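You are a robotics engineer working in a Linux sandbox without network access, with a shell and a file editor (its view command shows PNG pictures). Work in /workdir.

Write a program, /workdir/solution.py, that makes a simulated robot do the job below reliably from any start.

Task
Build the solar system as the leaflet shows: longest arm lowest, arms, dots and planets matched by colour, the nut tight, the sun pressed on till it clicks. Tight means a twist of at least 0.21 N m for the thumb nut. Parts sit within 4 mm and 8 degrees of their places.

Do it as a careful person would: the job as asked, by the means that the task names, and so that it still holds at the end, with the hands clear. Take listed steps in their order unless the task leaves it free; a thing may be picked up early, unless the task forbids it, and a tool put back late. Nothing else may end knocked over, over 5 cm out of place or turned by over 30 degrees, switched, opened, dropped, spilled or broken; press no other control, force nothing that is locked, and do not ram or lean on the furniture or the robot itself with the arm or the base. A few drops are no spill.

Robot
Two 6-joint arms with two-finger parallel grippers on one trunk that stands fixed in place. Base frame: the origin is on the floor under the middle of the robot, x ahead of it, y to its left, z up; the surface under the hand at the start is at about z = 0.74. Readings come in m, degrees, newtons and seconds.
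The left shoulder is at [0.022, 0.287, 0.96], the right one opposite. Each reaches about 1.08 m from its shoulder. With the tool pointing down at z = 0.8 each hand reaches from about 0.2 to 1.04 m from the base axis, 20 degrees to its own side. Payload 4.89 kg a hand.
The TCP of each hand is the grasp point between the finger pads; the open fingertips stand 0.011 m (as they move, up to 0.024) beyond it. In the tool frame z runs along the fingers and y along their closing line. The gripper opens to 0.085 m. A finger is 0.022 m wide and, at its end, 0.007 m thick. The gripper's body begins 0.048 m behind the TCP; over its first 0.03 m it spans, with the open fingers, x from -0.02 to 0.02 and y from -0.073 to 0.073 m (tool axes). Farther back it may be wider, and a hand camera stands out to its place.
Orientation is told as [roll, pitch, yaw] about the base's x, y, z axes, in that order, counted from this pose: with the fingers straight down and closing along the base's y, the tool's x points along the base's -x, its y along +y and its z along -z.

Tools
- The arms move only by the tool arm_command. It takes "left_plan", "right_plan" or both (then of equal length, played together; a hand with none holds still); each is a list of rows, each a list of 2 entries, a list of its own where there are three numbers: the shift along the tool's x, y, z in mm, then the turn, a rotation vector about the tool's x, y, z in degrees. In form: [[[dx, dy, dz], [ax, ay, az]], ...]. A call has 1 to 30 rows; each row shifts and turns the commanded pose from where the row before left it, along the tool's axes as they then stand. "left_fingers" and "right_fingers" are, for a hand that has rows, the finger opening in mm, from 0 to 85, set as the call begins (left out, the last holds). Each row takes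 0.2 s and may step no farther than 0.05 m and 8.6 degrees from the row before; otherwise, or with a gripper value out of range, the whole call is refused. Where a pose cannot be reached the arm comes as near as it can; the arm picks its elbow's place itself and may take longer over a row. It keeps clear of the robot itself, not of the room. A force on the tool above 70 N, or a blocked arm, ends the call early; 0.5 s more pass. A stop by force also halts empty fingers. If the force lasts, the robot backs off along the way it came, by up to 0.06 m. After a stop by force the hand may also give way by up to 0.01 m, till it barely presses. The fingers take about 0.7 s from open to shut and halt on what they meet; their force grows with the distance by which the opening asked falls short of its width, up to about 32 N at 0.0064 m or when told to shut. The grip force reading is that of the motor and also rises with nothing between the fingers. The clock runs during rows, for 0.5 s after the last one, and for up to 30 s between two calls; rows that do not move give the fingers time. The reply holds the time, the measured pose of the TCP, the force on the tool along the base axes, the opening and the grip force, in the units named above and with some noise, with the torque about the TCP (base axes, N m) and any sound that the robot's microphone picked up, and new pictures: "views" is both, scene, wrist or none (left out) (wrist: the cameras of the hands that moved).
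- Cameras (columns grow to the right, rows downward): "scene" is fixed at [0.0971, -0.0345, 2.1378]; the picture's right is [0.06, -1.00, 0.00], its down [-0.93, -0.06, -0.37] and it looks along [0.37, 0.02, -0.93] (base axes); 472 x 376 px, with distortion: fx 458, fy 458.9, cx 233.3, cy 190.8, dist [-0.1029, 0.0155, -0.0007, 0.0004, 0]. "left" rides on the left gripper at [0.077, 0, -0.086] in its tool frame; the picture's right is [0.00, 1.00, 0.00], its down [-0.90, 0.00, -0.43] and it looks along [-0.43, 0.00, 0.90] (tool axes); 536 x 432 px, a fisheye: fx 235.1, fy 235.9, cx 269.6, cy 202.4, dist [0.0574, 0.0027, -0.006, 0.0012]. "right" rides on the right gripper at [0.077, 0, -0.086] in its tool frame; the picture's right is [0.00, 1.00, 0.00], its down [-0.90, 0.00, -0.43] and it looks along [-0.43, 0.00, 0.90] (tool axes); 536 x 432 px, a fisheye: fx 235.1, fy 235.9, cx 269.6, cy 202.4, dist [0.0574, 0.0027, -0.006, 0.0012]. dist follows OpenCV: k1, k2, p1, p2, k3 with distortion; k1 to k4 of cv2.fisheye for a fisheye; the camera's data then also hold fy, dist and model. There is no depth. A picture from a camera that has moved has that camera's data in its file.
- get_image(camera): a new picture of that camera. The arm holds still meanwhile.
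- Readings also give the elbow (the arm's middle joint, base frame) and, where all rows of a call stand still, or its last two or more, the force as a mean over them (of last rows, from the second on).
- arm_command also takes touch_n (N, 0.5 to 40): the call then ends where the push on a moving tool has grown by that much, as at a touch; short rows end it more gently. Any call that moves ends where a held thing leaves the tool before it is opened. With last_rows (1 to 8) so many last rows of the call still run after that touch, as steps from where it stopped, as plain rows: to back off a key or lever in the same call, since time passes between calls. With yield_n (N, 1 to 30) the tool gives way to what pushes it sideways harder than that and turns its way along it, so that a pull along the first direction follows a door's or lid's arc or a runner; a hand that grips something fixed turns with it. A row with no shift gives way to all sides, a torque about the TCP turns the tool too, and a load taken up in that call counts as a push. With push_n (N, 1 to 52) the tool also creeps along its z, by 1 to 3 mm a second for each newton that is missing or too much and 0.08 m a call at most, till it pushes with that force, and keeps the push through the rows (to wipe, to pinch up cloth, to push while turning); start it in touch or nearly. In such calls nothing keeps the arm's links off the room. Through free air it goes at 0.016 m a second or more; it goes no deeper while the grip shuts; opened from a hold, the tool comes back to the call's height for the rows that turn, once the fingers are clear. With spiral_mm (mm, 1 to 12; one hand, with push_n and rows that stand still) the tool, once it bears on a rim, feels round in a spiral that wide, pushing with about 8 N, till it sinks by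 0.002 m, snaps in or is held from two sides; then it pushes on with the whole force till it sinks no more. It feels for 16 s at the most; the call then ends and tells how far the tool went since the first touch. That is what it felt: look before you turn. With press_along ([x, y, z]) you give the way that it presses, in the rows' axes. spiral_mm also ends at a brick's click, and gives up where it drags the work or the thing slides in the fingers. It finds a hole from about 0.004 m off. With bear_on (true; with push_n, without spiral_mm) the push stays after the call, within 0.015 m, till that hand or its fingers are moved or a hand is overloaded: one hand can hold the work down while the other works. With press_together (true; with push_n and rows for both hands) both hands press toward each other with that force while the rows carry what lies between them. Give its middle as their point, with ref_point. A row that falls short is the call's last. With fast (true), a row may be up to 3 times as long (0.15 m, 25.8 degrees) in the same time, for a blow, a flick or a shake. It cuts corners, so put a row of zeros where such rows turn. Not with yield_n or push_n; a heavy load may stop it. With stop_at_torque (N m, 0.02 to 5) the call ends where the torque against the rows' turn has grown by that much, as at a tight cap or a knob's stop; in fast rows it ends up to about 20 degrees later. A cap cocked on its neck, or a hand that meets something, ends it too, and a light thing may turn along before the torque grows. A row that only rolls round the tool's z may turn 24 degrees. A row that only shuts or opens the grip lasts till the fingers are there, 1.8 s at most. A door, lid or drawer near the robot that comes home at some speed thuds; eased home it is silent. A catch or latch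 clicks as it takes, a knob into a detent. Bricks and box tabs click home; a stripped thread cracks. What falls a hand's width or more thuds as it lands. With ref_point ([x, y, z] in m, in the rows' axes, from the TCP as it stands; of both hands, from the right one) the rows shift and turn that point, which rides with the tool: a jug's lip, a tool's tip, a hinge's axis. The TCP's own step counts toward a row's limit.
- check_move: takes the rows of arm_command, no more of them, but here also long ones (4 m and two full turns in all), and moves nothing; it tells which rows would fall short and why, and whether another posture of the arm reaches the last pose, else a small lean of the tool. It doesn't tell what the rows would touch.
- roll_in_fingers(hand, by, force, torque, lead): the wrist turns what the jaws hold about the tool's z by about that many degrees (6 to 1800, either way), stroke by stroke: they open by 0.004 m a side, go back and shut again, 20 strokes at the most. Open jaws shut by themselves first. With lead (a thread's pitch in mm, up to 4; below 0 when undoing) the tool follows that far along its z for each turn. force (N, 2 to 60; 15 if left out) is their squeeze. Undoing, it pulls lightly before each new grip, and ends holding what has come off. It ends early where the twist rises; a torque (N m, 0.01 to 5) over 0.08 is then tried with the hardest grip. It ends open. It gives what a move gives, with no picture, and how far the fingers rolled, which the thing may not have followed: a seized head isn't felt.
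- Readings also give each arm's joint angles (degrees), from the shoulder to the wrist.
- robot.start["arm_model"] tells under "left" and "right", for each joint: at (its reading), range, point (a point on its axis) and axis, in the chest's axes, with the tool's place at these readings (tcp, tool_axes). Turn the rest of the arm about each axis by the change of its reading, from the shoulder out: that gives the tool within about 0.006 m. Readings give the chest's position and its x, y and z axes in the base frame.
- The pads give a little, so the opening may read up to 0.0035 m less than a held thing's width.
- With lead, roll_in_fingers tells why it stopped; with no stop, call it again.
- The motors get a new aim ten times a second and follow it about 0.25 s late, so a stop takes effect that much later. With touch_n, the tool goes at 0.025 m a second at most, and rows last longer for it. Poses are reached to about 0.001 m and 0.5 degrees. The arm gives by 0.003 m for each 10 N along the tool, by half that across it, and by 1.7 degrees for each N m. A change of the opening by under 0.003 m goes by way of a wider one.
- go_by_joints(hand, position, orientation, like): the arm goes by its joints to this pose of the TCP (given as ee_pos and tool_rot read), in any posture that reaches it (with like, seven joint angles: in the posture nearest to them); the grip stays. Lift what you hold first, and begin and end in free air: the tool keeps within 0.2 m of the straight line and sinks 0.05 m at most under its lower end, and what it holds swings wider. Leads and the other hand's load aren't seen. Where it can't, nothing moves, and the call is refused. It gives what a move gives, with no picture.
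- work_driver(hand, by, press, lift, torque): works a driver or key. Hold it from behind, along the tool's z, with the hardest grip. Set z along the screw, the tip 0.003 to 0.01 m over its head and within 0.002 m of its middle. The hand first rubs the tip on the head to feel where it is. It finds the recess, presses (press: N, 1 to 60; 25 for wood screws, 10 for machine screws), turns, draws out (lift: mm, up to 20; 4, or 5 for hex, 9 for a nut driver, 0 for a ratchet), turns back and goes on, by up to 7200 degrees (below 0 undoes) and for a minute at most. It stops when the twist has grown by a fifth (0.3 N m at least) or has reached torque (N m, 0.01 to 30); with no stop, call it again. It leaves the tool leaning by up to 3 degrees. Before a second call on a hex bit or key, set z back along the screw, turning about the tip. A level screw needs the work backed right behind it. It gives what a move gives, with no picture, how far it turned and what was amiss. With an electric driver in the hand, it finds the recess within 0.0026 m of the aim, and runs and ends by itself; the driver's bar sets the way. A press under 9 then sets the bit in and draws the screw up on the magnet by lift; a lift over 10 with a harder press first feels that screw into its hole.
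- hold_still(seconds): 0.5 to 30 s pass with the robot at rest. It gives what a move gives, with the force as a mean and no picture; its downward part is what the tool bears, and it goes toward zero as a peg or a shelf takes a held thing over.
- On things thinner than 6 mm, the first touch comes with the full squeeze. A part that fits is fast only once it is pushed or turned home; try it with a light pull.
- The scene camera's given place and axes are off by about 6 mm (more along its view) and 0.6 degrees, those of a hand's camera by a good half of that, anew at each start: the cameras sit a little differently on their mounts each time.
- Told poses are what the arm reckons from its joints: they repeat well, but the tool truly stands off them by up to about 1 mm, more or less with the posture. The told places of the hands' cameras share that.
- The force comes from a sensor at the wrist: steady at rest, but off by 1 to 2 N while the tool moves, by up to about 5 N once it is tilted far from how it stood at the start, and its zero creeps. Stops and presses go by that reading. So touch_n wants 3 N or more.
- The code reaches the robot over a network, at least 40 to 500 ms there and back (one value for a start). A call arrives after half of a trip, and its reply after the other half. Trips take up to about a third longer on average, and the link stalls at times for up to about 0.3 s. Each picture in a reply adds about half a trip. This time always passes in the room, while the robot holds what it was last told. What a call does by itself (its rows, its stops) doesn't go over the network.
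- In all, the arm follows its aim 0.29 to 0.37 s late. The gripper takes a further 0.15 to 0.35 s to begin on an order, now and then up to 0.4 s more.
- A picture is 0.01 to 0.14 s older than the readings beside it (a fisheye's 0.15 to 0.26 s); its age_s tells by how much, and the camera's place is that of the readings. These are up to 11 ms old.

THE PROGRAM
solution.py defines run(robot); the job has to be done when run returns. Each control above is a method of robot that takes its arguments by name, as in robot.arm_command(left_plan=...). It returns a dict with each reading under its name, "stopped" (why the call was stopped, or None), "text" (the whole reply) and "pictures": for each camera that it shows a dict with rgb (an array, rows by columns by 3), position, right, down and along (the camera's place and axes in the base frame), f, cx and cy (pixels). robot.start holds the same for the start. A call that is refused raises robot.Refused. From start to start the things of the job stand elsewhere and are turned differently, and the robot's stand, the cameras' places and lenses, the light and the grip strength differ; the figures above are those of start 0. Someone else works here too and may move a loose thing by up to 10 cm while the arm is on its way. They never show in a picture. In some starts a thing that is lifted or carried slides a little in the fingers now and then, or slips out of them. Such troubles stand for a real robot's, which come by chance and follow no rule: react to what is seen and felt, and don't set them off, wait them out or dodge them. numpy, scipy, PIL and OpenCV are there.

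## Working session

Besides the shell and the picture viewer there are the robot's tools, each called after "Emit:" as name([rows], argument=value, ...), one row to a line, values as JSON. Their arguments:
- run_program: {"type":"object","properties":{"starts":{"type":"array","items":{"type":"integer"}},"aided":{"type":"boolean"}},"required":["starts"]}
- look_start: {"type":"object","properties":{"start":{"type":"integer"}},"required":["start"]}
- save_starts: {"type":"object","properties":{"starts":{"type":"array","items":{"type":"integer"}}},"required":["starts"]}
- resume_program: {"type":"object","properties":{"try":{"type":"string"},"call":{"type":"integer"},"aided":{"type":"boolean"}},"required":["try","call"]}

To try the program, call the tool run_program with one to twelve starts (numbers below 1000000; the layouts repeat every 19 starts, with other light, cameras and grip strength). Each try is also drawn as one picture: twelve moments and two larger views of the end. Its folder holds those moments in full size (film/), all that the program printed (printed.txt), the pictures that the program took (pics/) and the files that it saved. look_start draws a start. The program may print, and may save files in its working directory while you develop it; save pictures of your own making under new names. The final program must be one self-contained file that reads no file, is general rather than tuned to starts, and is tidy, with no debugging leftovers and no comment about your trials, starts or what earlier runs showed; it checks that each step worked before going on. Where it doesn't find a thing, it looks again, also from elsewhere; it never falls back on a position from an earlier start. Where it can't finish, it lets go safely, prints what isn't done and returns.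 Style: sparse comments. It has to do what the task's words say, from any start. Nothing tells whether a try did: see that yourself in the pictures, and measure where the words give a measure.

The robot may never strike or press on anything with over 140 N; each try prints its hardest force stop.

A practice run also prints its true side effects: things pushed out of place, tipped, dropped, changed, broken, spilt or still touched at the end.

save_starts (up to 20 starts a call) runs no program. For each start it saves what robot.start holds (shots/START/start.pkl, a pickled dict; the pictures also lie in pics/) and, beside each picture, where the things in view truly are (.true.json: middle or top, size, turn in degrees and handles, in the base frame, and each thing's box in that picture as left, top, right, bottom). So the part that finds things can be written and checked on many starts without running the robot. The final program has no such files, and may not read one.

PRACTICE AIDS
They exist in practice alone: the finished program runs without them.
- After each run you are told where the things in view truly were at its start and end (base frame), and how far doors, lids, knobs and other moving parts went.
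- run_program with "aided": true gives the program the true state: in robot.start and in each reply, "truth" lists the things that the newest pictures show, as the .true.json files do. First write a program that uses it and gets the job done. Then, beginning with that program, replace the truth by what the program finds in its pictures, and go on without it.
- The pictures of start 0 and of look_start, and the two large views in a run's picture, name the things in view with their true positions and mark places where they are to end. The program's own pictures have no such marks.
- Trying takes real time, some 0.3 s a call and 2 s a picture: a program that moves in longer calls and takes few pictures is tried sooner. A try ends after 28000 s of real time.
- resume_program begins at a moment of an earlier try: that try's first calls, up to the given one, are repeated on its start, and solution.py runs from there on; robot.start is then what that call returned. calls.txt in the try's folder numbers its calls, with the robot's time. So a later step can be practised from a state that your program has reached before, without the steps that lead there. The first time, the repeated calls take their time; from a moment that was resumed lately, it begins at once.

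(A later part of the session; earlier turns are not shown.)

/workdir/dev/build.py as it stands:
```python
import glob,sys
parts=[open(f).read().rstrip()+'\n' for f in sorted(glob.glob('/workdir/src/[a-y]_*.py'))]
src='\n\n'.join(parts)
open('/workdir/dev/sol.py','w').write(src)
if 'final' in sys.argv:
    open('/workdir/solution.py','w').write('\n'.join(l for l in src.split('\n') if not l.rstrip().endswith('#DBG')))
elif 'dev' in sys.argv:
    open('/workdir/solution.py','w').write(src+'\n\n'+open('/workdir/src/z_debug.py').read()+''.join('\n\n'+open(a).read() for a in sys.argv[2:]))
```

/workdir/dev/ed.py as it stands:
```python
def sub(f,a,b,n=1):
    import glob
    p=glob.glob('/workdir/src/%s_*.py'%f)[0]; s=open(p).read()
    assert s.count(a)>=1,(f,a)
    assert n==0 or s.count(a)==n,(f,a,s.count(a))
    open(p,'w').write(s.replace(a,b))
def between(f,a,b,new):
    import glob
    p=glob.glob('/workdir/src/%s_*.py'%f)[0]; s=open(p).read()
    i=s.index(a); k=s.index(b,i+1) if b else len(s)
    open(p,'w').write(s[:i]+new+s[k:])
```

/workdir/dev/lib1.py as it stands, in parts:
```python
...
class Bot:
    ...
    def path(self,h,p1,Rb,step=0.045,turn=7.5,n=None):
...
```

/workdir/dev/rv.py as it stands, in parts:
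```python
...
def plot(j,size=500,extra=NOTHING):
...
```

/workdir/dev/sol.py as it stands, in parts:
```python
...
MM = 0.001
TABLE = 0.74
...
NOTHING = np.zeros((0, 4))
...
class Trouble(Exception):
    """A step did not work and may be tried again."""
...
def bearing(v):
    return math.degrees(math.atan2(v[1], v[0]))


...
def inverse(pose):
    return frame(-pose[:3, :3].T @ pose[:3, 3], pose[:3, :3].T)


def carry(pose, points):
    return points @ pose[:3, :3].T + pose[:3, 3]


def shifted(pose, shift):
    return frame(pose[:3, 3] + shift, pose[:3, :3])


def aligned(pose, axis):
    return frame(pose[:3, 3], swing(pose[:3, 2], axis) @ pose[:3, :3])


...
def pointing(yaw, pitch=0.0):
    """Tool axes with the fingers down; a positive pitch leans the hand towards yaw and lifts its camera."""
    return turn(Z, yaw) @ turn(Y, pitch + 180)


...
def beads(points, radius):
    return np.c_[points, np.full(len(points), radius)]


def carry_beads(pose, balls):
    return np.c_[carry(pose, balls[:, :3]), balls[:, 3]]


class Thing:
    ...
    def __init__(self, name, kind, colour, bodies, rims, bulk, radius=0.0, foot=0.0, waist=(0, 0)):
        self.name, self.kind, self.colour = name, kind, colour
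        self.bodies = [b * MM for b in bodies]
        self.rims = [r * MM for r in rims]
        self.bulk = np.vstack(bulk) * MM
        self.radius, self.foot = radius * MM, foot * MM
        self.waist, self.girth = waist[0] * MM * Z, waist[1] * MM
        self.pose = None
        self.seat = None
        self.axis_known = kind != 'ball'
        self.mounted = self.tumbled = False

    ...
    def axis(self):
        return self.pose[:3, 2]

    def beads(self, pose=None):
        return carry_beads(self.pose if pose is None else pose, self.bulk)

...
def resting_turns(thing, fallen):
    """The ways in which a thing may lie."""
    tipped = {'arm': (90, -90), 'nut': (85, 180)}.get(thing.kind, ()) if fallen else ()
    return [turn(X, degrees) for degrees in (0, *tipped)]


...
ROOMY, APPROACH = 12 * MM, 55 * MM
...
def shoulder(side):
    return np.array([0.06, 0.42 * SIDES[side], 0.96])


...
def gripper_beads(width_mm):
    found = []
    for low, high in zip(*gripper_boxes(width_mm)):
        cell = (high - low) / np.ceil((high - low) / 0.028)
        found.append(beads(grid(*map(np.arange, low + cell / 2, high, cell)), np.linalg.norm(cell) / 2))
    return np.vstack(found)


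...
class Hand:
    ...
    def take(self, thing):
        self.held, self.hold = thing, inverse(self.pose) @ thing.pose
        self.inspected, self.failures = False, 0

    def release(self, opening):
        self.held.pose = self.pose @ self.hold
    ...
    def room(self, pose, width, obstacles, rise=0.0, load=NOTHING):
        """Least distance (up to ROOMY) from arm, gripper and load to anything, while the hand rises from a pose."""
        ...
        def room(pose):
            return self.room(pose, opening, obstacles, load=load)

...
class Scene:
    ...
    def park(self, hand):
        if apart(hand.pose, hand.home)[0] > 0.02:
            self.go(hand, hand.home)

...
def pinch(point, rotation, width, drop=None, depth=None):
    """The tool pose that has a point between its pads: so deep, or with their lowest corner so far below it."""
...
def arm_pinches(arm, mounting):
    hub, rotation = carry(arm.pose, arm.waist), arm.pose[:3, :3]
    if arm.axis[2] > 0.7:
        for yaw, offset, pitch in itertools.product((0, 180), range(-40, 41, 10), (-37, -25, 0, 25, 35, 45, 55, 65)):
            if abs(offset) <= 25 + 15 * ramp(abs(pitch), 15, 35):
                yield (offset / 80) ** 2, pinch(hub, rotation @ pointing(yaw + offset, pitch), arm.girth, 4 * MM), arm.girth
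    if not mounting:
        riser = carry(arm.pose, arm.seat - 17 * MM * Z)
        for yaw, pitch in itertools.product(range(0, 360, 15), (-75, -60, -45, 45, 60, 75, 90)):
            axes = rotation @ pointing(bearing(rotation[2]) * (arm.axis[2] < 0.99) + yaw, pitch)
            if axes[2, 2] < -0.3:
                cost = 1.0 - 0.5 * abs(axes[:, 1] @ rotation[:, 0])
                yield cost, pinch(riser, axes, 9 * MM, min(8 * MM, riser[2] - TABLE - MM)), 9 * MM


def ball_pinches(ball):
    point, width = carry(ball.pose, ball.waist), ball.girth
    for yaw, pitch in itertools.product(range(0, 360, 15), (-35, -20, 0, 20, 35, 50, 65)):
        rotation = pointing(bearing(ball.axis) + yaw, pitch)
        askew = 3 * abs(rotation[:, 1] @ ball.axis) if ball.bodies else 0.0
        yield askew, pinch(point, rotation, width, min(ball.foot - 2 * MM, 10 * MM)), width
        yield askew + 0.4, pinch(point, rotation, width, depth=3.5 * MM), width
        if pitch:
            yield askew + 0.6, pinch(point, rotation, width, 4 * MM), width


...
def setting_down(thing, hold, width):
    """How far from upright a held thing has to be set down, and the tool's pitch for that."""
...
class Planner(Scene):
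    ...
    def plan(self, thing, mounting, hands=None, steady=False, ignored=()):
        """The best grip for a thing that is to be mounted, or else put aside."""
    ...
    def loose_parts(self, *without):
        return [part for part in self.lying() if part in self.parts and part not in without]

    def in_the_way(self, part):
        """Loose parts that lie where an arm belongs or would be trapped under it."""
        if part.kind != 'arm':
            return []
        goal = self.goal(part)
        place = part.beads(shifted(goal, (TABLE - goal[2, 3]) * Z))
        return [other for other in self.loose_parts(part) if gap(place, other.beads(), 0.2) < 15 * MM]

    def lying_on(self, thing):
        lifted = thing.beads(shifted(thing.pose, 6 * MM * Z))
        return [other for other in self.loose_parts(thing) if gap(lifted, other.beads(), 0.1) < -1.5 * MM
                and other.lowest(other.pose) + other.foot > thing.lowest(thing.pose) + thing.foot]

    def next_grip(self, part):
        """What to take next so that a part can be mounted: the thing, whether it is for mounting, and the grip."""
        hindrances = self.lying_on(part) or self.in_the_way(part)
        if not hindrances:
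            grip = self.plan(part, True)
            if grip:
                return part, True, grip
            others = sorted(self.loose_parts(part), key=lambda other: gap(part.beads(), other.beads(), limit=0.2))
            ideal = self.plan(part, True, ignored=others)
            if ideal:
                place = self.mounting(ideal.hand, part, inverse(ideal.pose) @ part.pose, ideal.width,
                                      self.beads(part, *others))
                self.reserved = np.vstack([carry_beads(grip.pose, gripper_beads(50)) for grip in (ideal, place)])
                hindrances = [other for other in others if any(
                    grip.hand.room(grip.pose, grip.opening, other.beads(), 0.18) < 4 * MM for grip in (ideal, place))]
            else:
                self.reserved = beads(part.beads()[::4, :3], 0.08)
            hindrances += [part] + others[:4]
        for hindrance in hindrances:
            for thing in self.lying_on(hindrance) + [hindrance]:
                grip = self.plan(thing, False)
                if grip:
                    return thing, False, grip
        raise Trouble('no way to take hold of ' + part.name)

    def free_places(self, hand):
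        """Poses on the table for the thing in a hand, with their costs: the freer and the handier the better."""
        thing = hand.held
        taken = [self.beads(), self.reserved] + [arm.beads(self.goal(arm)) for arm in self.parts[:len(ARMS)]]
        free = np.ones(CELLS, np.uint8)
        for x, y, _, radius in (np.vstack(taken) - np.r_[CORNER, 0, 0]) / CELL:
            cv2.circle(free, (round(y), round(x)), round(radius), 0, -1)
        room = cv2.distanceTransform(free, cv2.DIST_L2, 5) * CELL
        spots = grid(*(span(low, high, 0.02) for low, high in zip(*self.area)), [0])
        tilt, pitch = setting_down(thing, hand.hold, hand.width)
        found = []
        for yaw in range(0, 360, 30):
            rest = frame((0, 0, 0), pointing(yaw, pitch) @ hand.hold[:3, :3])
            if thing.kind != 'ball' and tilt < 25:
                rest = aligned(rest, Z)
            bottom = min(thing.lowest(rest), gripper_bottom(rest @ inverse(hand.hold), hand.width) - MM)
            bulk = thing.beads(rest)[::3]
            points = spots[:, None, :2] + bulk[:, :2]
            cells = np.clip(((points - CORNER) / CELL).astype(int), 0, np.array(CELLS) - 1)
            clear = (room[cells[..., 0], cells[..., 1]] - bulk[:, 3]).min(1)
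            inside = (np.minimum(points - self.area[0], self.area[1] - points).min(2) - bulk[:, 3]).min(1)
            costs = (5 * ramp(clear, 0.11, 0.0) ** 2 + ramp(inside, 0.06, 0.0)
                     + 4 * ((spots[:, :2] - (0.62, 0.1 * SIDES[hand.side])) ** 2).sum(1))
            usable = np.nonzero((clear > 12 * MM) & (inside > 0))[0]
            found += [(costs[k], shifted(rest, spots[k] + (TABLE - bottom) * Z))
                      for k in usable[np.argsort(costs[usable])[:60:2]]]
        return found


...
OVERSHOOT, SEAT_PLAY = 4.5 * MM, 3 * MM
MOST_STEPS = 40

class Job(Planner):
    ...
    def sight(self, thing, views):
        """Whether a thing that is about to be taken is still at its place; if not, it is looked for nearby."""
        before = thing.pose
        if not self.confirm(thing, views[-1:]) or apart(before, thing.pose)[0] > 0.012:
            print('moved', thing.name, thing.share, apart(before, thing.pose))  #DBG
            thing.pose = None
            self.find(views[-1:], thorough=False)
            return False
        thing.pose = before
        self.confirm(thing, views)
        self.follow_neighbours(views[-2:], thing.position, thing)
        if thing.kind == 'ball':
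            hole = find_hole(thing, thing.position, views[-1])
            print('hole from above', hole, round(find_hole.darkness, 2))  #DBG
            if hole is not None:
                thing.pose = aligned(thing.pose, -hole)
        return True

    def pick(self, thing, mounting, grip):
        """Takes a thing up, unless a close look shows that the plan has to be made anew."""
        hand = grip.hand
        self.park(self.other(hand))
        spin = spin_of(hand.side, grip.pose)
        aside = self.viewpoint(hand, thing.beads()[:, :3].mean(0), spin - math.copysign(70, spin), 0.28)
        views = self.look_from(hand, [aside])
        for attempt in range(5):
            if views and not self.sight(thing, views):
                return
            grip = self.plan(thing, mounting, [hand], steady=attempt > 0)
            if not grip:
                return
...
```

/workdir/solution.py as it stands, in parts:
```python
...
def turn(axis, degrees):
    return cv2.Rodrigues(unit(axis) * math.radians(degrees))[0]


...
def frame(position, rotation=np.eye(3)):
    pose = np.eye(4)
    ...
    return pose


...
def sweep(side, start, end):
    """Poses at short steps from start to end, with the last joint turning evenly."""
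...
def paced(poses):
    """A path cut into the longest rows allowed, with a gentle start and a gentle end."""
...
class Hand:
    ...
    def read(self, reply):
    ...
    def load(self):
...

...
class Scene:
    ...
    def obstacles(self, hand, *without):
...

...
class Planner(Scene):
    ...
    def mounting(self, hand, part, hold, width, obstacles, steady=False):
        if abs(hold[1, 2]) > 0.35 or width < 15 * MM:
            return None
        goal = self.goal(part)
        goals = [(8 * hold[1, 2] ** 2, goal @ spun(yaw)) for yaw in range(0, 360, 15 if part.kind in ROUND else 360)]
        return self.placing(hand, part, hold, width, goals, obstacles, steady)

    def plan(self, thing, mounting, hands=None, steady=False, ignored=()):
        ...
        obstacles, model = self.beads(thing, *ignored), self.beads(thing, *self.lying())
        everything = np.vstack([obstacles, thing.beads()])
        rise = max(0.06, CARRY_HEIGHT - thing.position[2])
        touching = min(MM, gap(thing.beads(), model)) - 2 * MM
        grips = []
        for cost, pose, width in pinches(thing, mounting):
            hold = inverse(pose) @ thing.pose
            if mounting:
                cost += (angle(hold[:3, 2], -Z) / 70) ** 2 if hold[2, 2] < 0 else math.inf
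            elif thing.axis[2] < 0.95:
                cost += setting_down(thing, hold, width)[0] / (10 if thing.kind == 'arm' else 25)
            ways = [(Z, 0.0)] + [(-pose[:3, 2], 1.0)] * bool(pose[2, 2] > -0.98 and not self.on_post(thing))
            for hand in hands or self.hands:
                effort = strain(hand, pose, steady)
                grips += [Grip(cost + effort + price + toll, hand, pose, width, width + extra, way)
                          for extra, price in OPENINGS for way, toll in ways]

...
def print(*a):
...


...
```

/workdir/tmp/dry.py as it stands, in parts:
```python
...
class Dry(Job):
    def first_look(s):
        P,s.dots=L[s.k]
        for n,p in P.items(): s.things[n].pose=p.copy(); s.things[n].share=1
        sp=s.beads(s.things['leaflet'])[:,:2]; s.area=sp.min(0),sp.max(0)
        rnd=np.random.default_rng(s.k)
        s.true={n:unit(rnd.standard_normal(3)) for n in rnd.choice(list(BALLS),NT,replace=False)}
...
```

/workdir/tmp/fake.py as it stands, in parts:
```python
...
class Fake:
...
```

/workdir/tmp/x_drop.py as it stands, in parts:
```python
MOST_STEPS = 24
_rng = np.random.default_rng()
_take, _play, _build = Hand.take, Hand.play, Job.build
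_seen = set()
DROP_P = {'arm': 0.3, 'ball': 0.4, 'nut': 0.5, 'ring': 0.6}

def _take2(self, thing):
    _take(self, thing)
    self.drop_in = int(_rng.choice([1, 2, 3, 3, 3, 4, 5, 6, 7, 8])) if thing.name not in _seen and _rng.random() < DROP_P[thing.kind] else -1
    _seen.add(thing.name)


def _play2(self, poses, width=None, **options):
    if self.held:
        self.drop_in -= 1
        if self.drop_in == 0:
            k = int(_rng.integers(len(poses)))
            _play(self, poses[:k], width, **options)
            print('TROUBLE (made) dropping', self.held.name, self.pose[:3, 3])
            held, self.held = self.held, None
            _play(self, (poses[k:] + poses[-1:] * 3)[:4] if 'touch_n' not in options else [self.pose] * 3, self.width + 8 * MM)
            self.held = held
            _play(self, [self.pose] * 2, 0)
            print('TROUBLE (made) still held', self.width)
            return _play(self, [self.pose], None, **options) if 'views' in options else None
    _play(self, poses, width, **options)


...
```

```bash
cd /workdir && python3 - <<'EOF'
import sys; sys.path.insert(0,'dev')
from ed import *
between('f',"    def next_grip(self, part):","    def free_places(self, hand):",'''    def hindrances(self, thing, mounting):
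        """The loose parts that block the grip that would be best without them. That room is kept free."""
        others = self.loose_parts(thing)
        ideal = self.plan(thing, mounting, ignored=others)
        if not ideal:
            return []
        grips = [ideal]
        if mounting:
            hold = inverse(ideal.pose) @ thing.pose
            grips.append(self.mounting(ideal.hand, thing, hold, ideal.width, self.beads(thing, *others)))
        self.reserved = np.vstack([self.reserved] + [carry_beads(grip.pose, gripper_beads(50)) for grip in grips])
        poses = [shifted(grip.pose, step * grip.way_out) for grip in grips for step in (0, APPROACH)]
        rooms = {other: min(ideal.hand.room(pose, ideal.opening, other.beads(), 0.18) for pose in poses)
                 for other in others}
        return sorted((other for other in others if rooms[other] < 4 * MM), key=rooms.get)

    def first_grip(self, thing, mounting, waiting=()):
        """What to take first to get at a thing: the thing itself or another, whether to mount it, and the grip."""
        on_top = [other for other in self.lying_on(thing) if other not in waiting]
        grip = None if on_top else self.plan(thing, mounting)
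        if grip:
            return thing, mounting, grip
        others = on_top or (self.hindrances(thing, mounting) if len(waiting) < 3 else [])
        steps = (self.first_grip(other, False, (*waiting, thing)) for other in others if other not in waiting)
        return next(filter(None, steps), None)

    def next_grip(self, part):
        self.reserved = NOTHING
        for thing, mounting in [(other, False) for other in self.in_the_way(part)] or [(part, True), (part, False)]:
            step = self.first_grip(thing, mounting)
            if step:
                return step
        raise Trouble('no way to take hold of ' + part.name)

''')
sub('f',"        tilt, pitch = setting_down(thing, hand.hold, hand.width)\n        found = []","        spots = spots[np.linalg.norm((spots - shoulder(hand.side))[:, :2], axis=1) < 0.8]\n        tilt, pitch = setting_down(thing, hand.hold, hand.width)\n        found = []")
between('f',"        riser = carry(arm.pose, arm.seat - 17 * MM * Z)","def ball_pinches",'''        spots = [carry(arm.pose, arm.seat - below * Z) for below in np.arange(17 * MM, arm.seat[2] - 20 * MM, 22 * MM)]
        for yaw, pitch in itertools.product(range(0, 360, 15), (-75, -60, -45, 45, 55, 65, 75, 90)):
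            axes = rotation @ pointing(bearing(rotation[2]) * (arm.axis[2] < 0.99) + yaw, pitch)
            for index, spot in enumerate(spots if axes[2, 2] < -0.3 else []):
                cost = 1.0 + 0.3 * index - 0.5 * abs(axes[:, 1] @ rotation[:, 0])
                yield cost, pinch(spot, axes, 9 * MM, min(8 * MM, spot[2] - TABLE - MM)), 9 * MM


''')
sub('c',"tipped = {'arm': (90, -90), 'nut': (85, 180)}","tipped = {'arm': (90, -90, 62, -62, 32, -32), 'nut': (85, 180)}")
sub('g',"MOST_STEPS = 40","MOST_STEPS = 60")
sub('g',"""            if hole is not None:
                thing.pose = aligned(thing.pose, -hole)
        return True""","""            if hole is not None:
                thing.pose, thing.hole_seen = aligned(thing.pose, -hole), True
        return True""")
sub('g',"""        hand = grip.hand
        self.park(self.other(hand))
        spin =""","""        hand, thing.hole_seen = grip.hand, False
        self.park(self.other(hand))
        spin =""")
sub('d',"""        self.inspected, self.failures = False, 0

    def release""","""        self.inspected, self.failures = thing.hole_seen, 0

    def release""")
sub('a',"self.mounted = self.tumbled = False","self.mounted = self.tumbled = self.hole_seen = False")
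EOF
sed -i 's/P,s.dots=L\[s.k\]/P,dots=L[s.k]/; s/^        sp=s.beads/        s.base.pose=s.base.pose@spun(45*dots["purple"])\n        sp=s.beads/' tmp/dry.py
python3 dev/build.py; (time python3 tmp/dry.py 2 1 2 5 6 > tmp/o1) 2>&1 | grep real & (python3 tmp/dry.py 2 7 8 9 10 11 > tmp/o2); wait; cut -c1-700 tmp/o1 tmp/o2
```

```text
real	2m27.320s
1 sim 879 cpu 25 calls 413 pics 129 TROUBLE mercury does not find its seat; (tilted 56); aside mercury [ 0.69 -0.11  0.77] 0.7 56; TROUBLE neptune does not find its seat; (tilted 50); aside neptune [ 0.68 -0.11  0.77] 1.6 36
2 sim 954 cpu 43 calls 442 pics 136 pick white R aside 0.5 -0 ; aside white [ 0.66 -0.33  0.77] 2.0 0; TROUBLE venus does not find its seat; (tilted 54); aside venus [ 0.57 -0.23  0.77] 0.6 54; TROUBLE saturn does not find its seat; (tilted 57); aside saturn [ 0.58 -0.25  0.77] 0.7 55
5 sim 890 cpu 43 calls 418 pics 133 TROUBLE uranus does not find its seat; (tilted 144); aside uranus [0.58 0.47 0.76] 1.7 90; TROUBLE jupiter does not find its seat; (tilted 23)
6 sim 904 cpu 35 calls 419 pics 131 TROUBLE mercury does not find its seat; (tilted 68); aside mercury [ 0.55 -0.18  0.77] 0.6 40; TROUBLE neptune does not find its seat; (tilted 45); aside neptune [ 0.55 -0.18  0.77] 0.8 42
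7 sim 911 cpu 39 calls 429 pics 134 pick yellow L aside 1.3 35 ; aside yellow [0.76 0.19 0.77] 2.6 0; TROUBLE uranus does not find its seat; (tilted 37); aside uranus [ 0.63 -0.25  0.77] 0.6 36; TROUBLE jupiter does not find its seat; (tilted 116); aside jupiter [ 0.62 -0.25  0.77] 1.8 58
8 sim 834 cpu 42 calls 396 pics 125 TROUBLE venus does not find its seat; (tilted 149); aside venus [ 0.61 -0.25  0.77] 0.6 121; TROUBLE uranus does not find its seat; (tilted 48)
9 sim 973 cpu 30 calls 452 pics 138 pick white R aside 0.3 -0 ; aside white [ 0.72 -0.08  0.77] 1.7 0; pick sun R aside 0.3 -0 ; aside sun [0.44 0.14 0.77] 0.9 0; TROUBLE mercury does not find its seat; (tilted 57); aside mercury [ 0.42 -0.23  0.76] 1.3 31; TROUBLE jupiter does not find its seat; (tilted 68); aside jupiter [ 0.42 -0.25  0.77] 1.2 40
10 sim 847 cpu 37 calls 402 pics 126 pick uranus L aside 1.2 20 ; aside uranus [0.51 0.05 0.77] 1.3 0; TROUBLE saturn does not find its seat; (tilted 45); aside saturn [ 0.53 -0.23  0.77] 1.9 18
11 sim 841 cpu 25 calls 401 pics 124 pick white R aside 0.3 -0 ; aside white [ 0.39 -0.15  0.77] 1.8 0; TROUBLE earth does not find its seat; (tilted 103); TROUBLE no clear way for the R hand; aside earth [0.45 0.26 0.77] 1.1 73
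```

```bash
cd /workdir && python3 - <<'EOF'
import sys; sys.path.insert(0,'dev')
from ed import *
sub('f',"if abs(hold[1, 2]) > 0.35 or width < 15 * MM:","if abs(hold[1, 2]) > 0.35 or hold[2, 2] > -0.2 or width < 15 * MM:")
sub('f',"if hold[2, 2] < 0 else math.inf","if hold[2, 2] < -0.3 else math.inf")
s=open('tmp/x_drop.py').read()
s=s.replace("MOST_STEPS = 24","MOST_STEPS = 30").replace("{'arm': 0.3, 'ball': 0.4, 'nut': 0.5, 'ring': 0.6}","{'arm': 0.3, 'ball': 0.2, 'nut': 0.7, 'ring': 0.2}")
s=s.replace("[1, 2, 3, 3, 3, 4, 5, 6, 7, 8]","[2, 2, 3] if thing.kind in ('arm', 'nut') else [1, 3, 3]")
s=s.replace("""            print('TROUBLE (made) dropping'""","""            if 'views' in options and self.held.kind in ('arm', 'nut'):
                for a in _rng.permutation([-50, 50]):
                    p = self.pose @ self.hold @ frame((0, 0, 0), turn(X, a)) @ inverse(self.hold)
                    if all(self.room(q, self.width + 0.01, JOB.obstacles(self), load=self.load()) > 0.006 for q in sweep(self.side, self.pose, p)):
                        _play(self, paced([self.pose] + sweep(self.side, self.pose, p)))
                        poses = [self.pose]
                        break
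            print('TROUBLE (made) dropping'""")
open('tmp/x_drop.py','w').write(s)
EOF
python3 dev/build.py dev tmp/x_drop.py; python3 -c "import ast;ast.parse(open('solution.py').read())"
```

```text
(no output)
```

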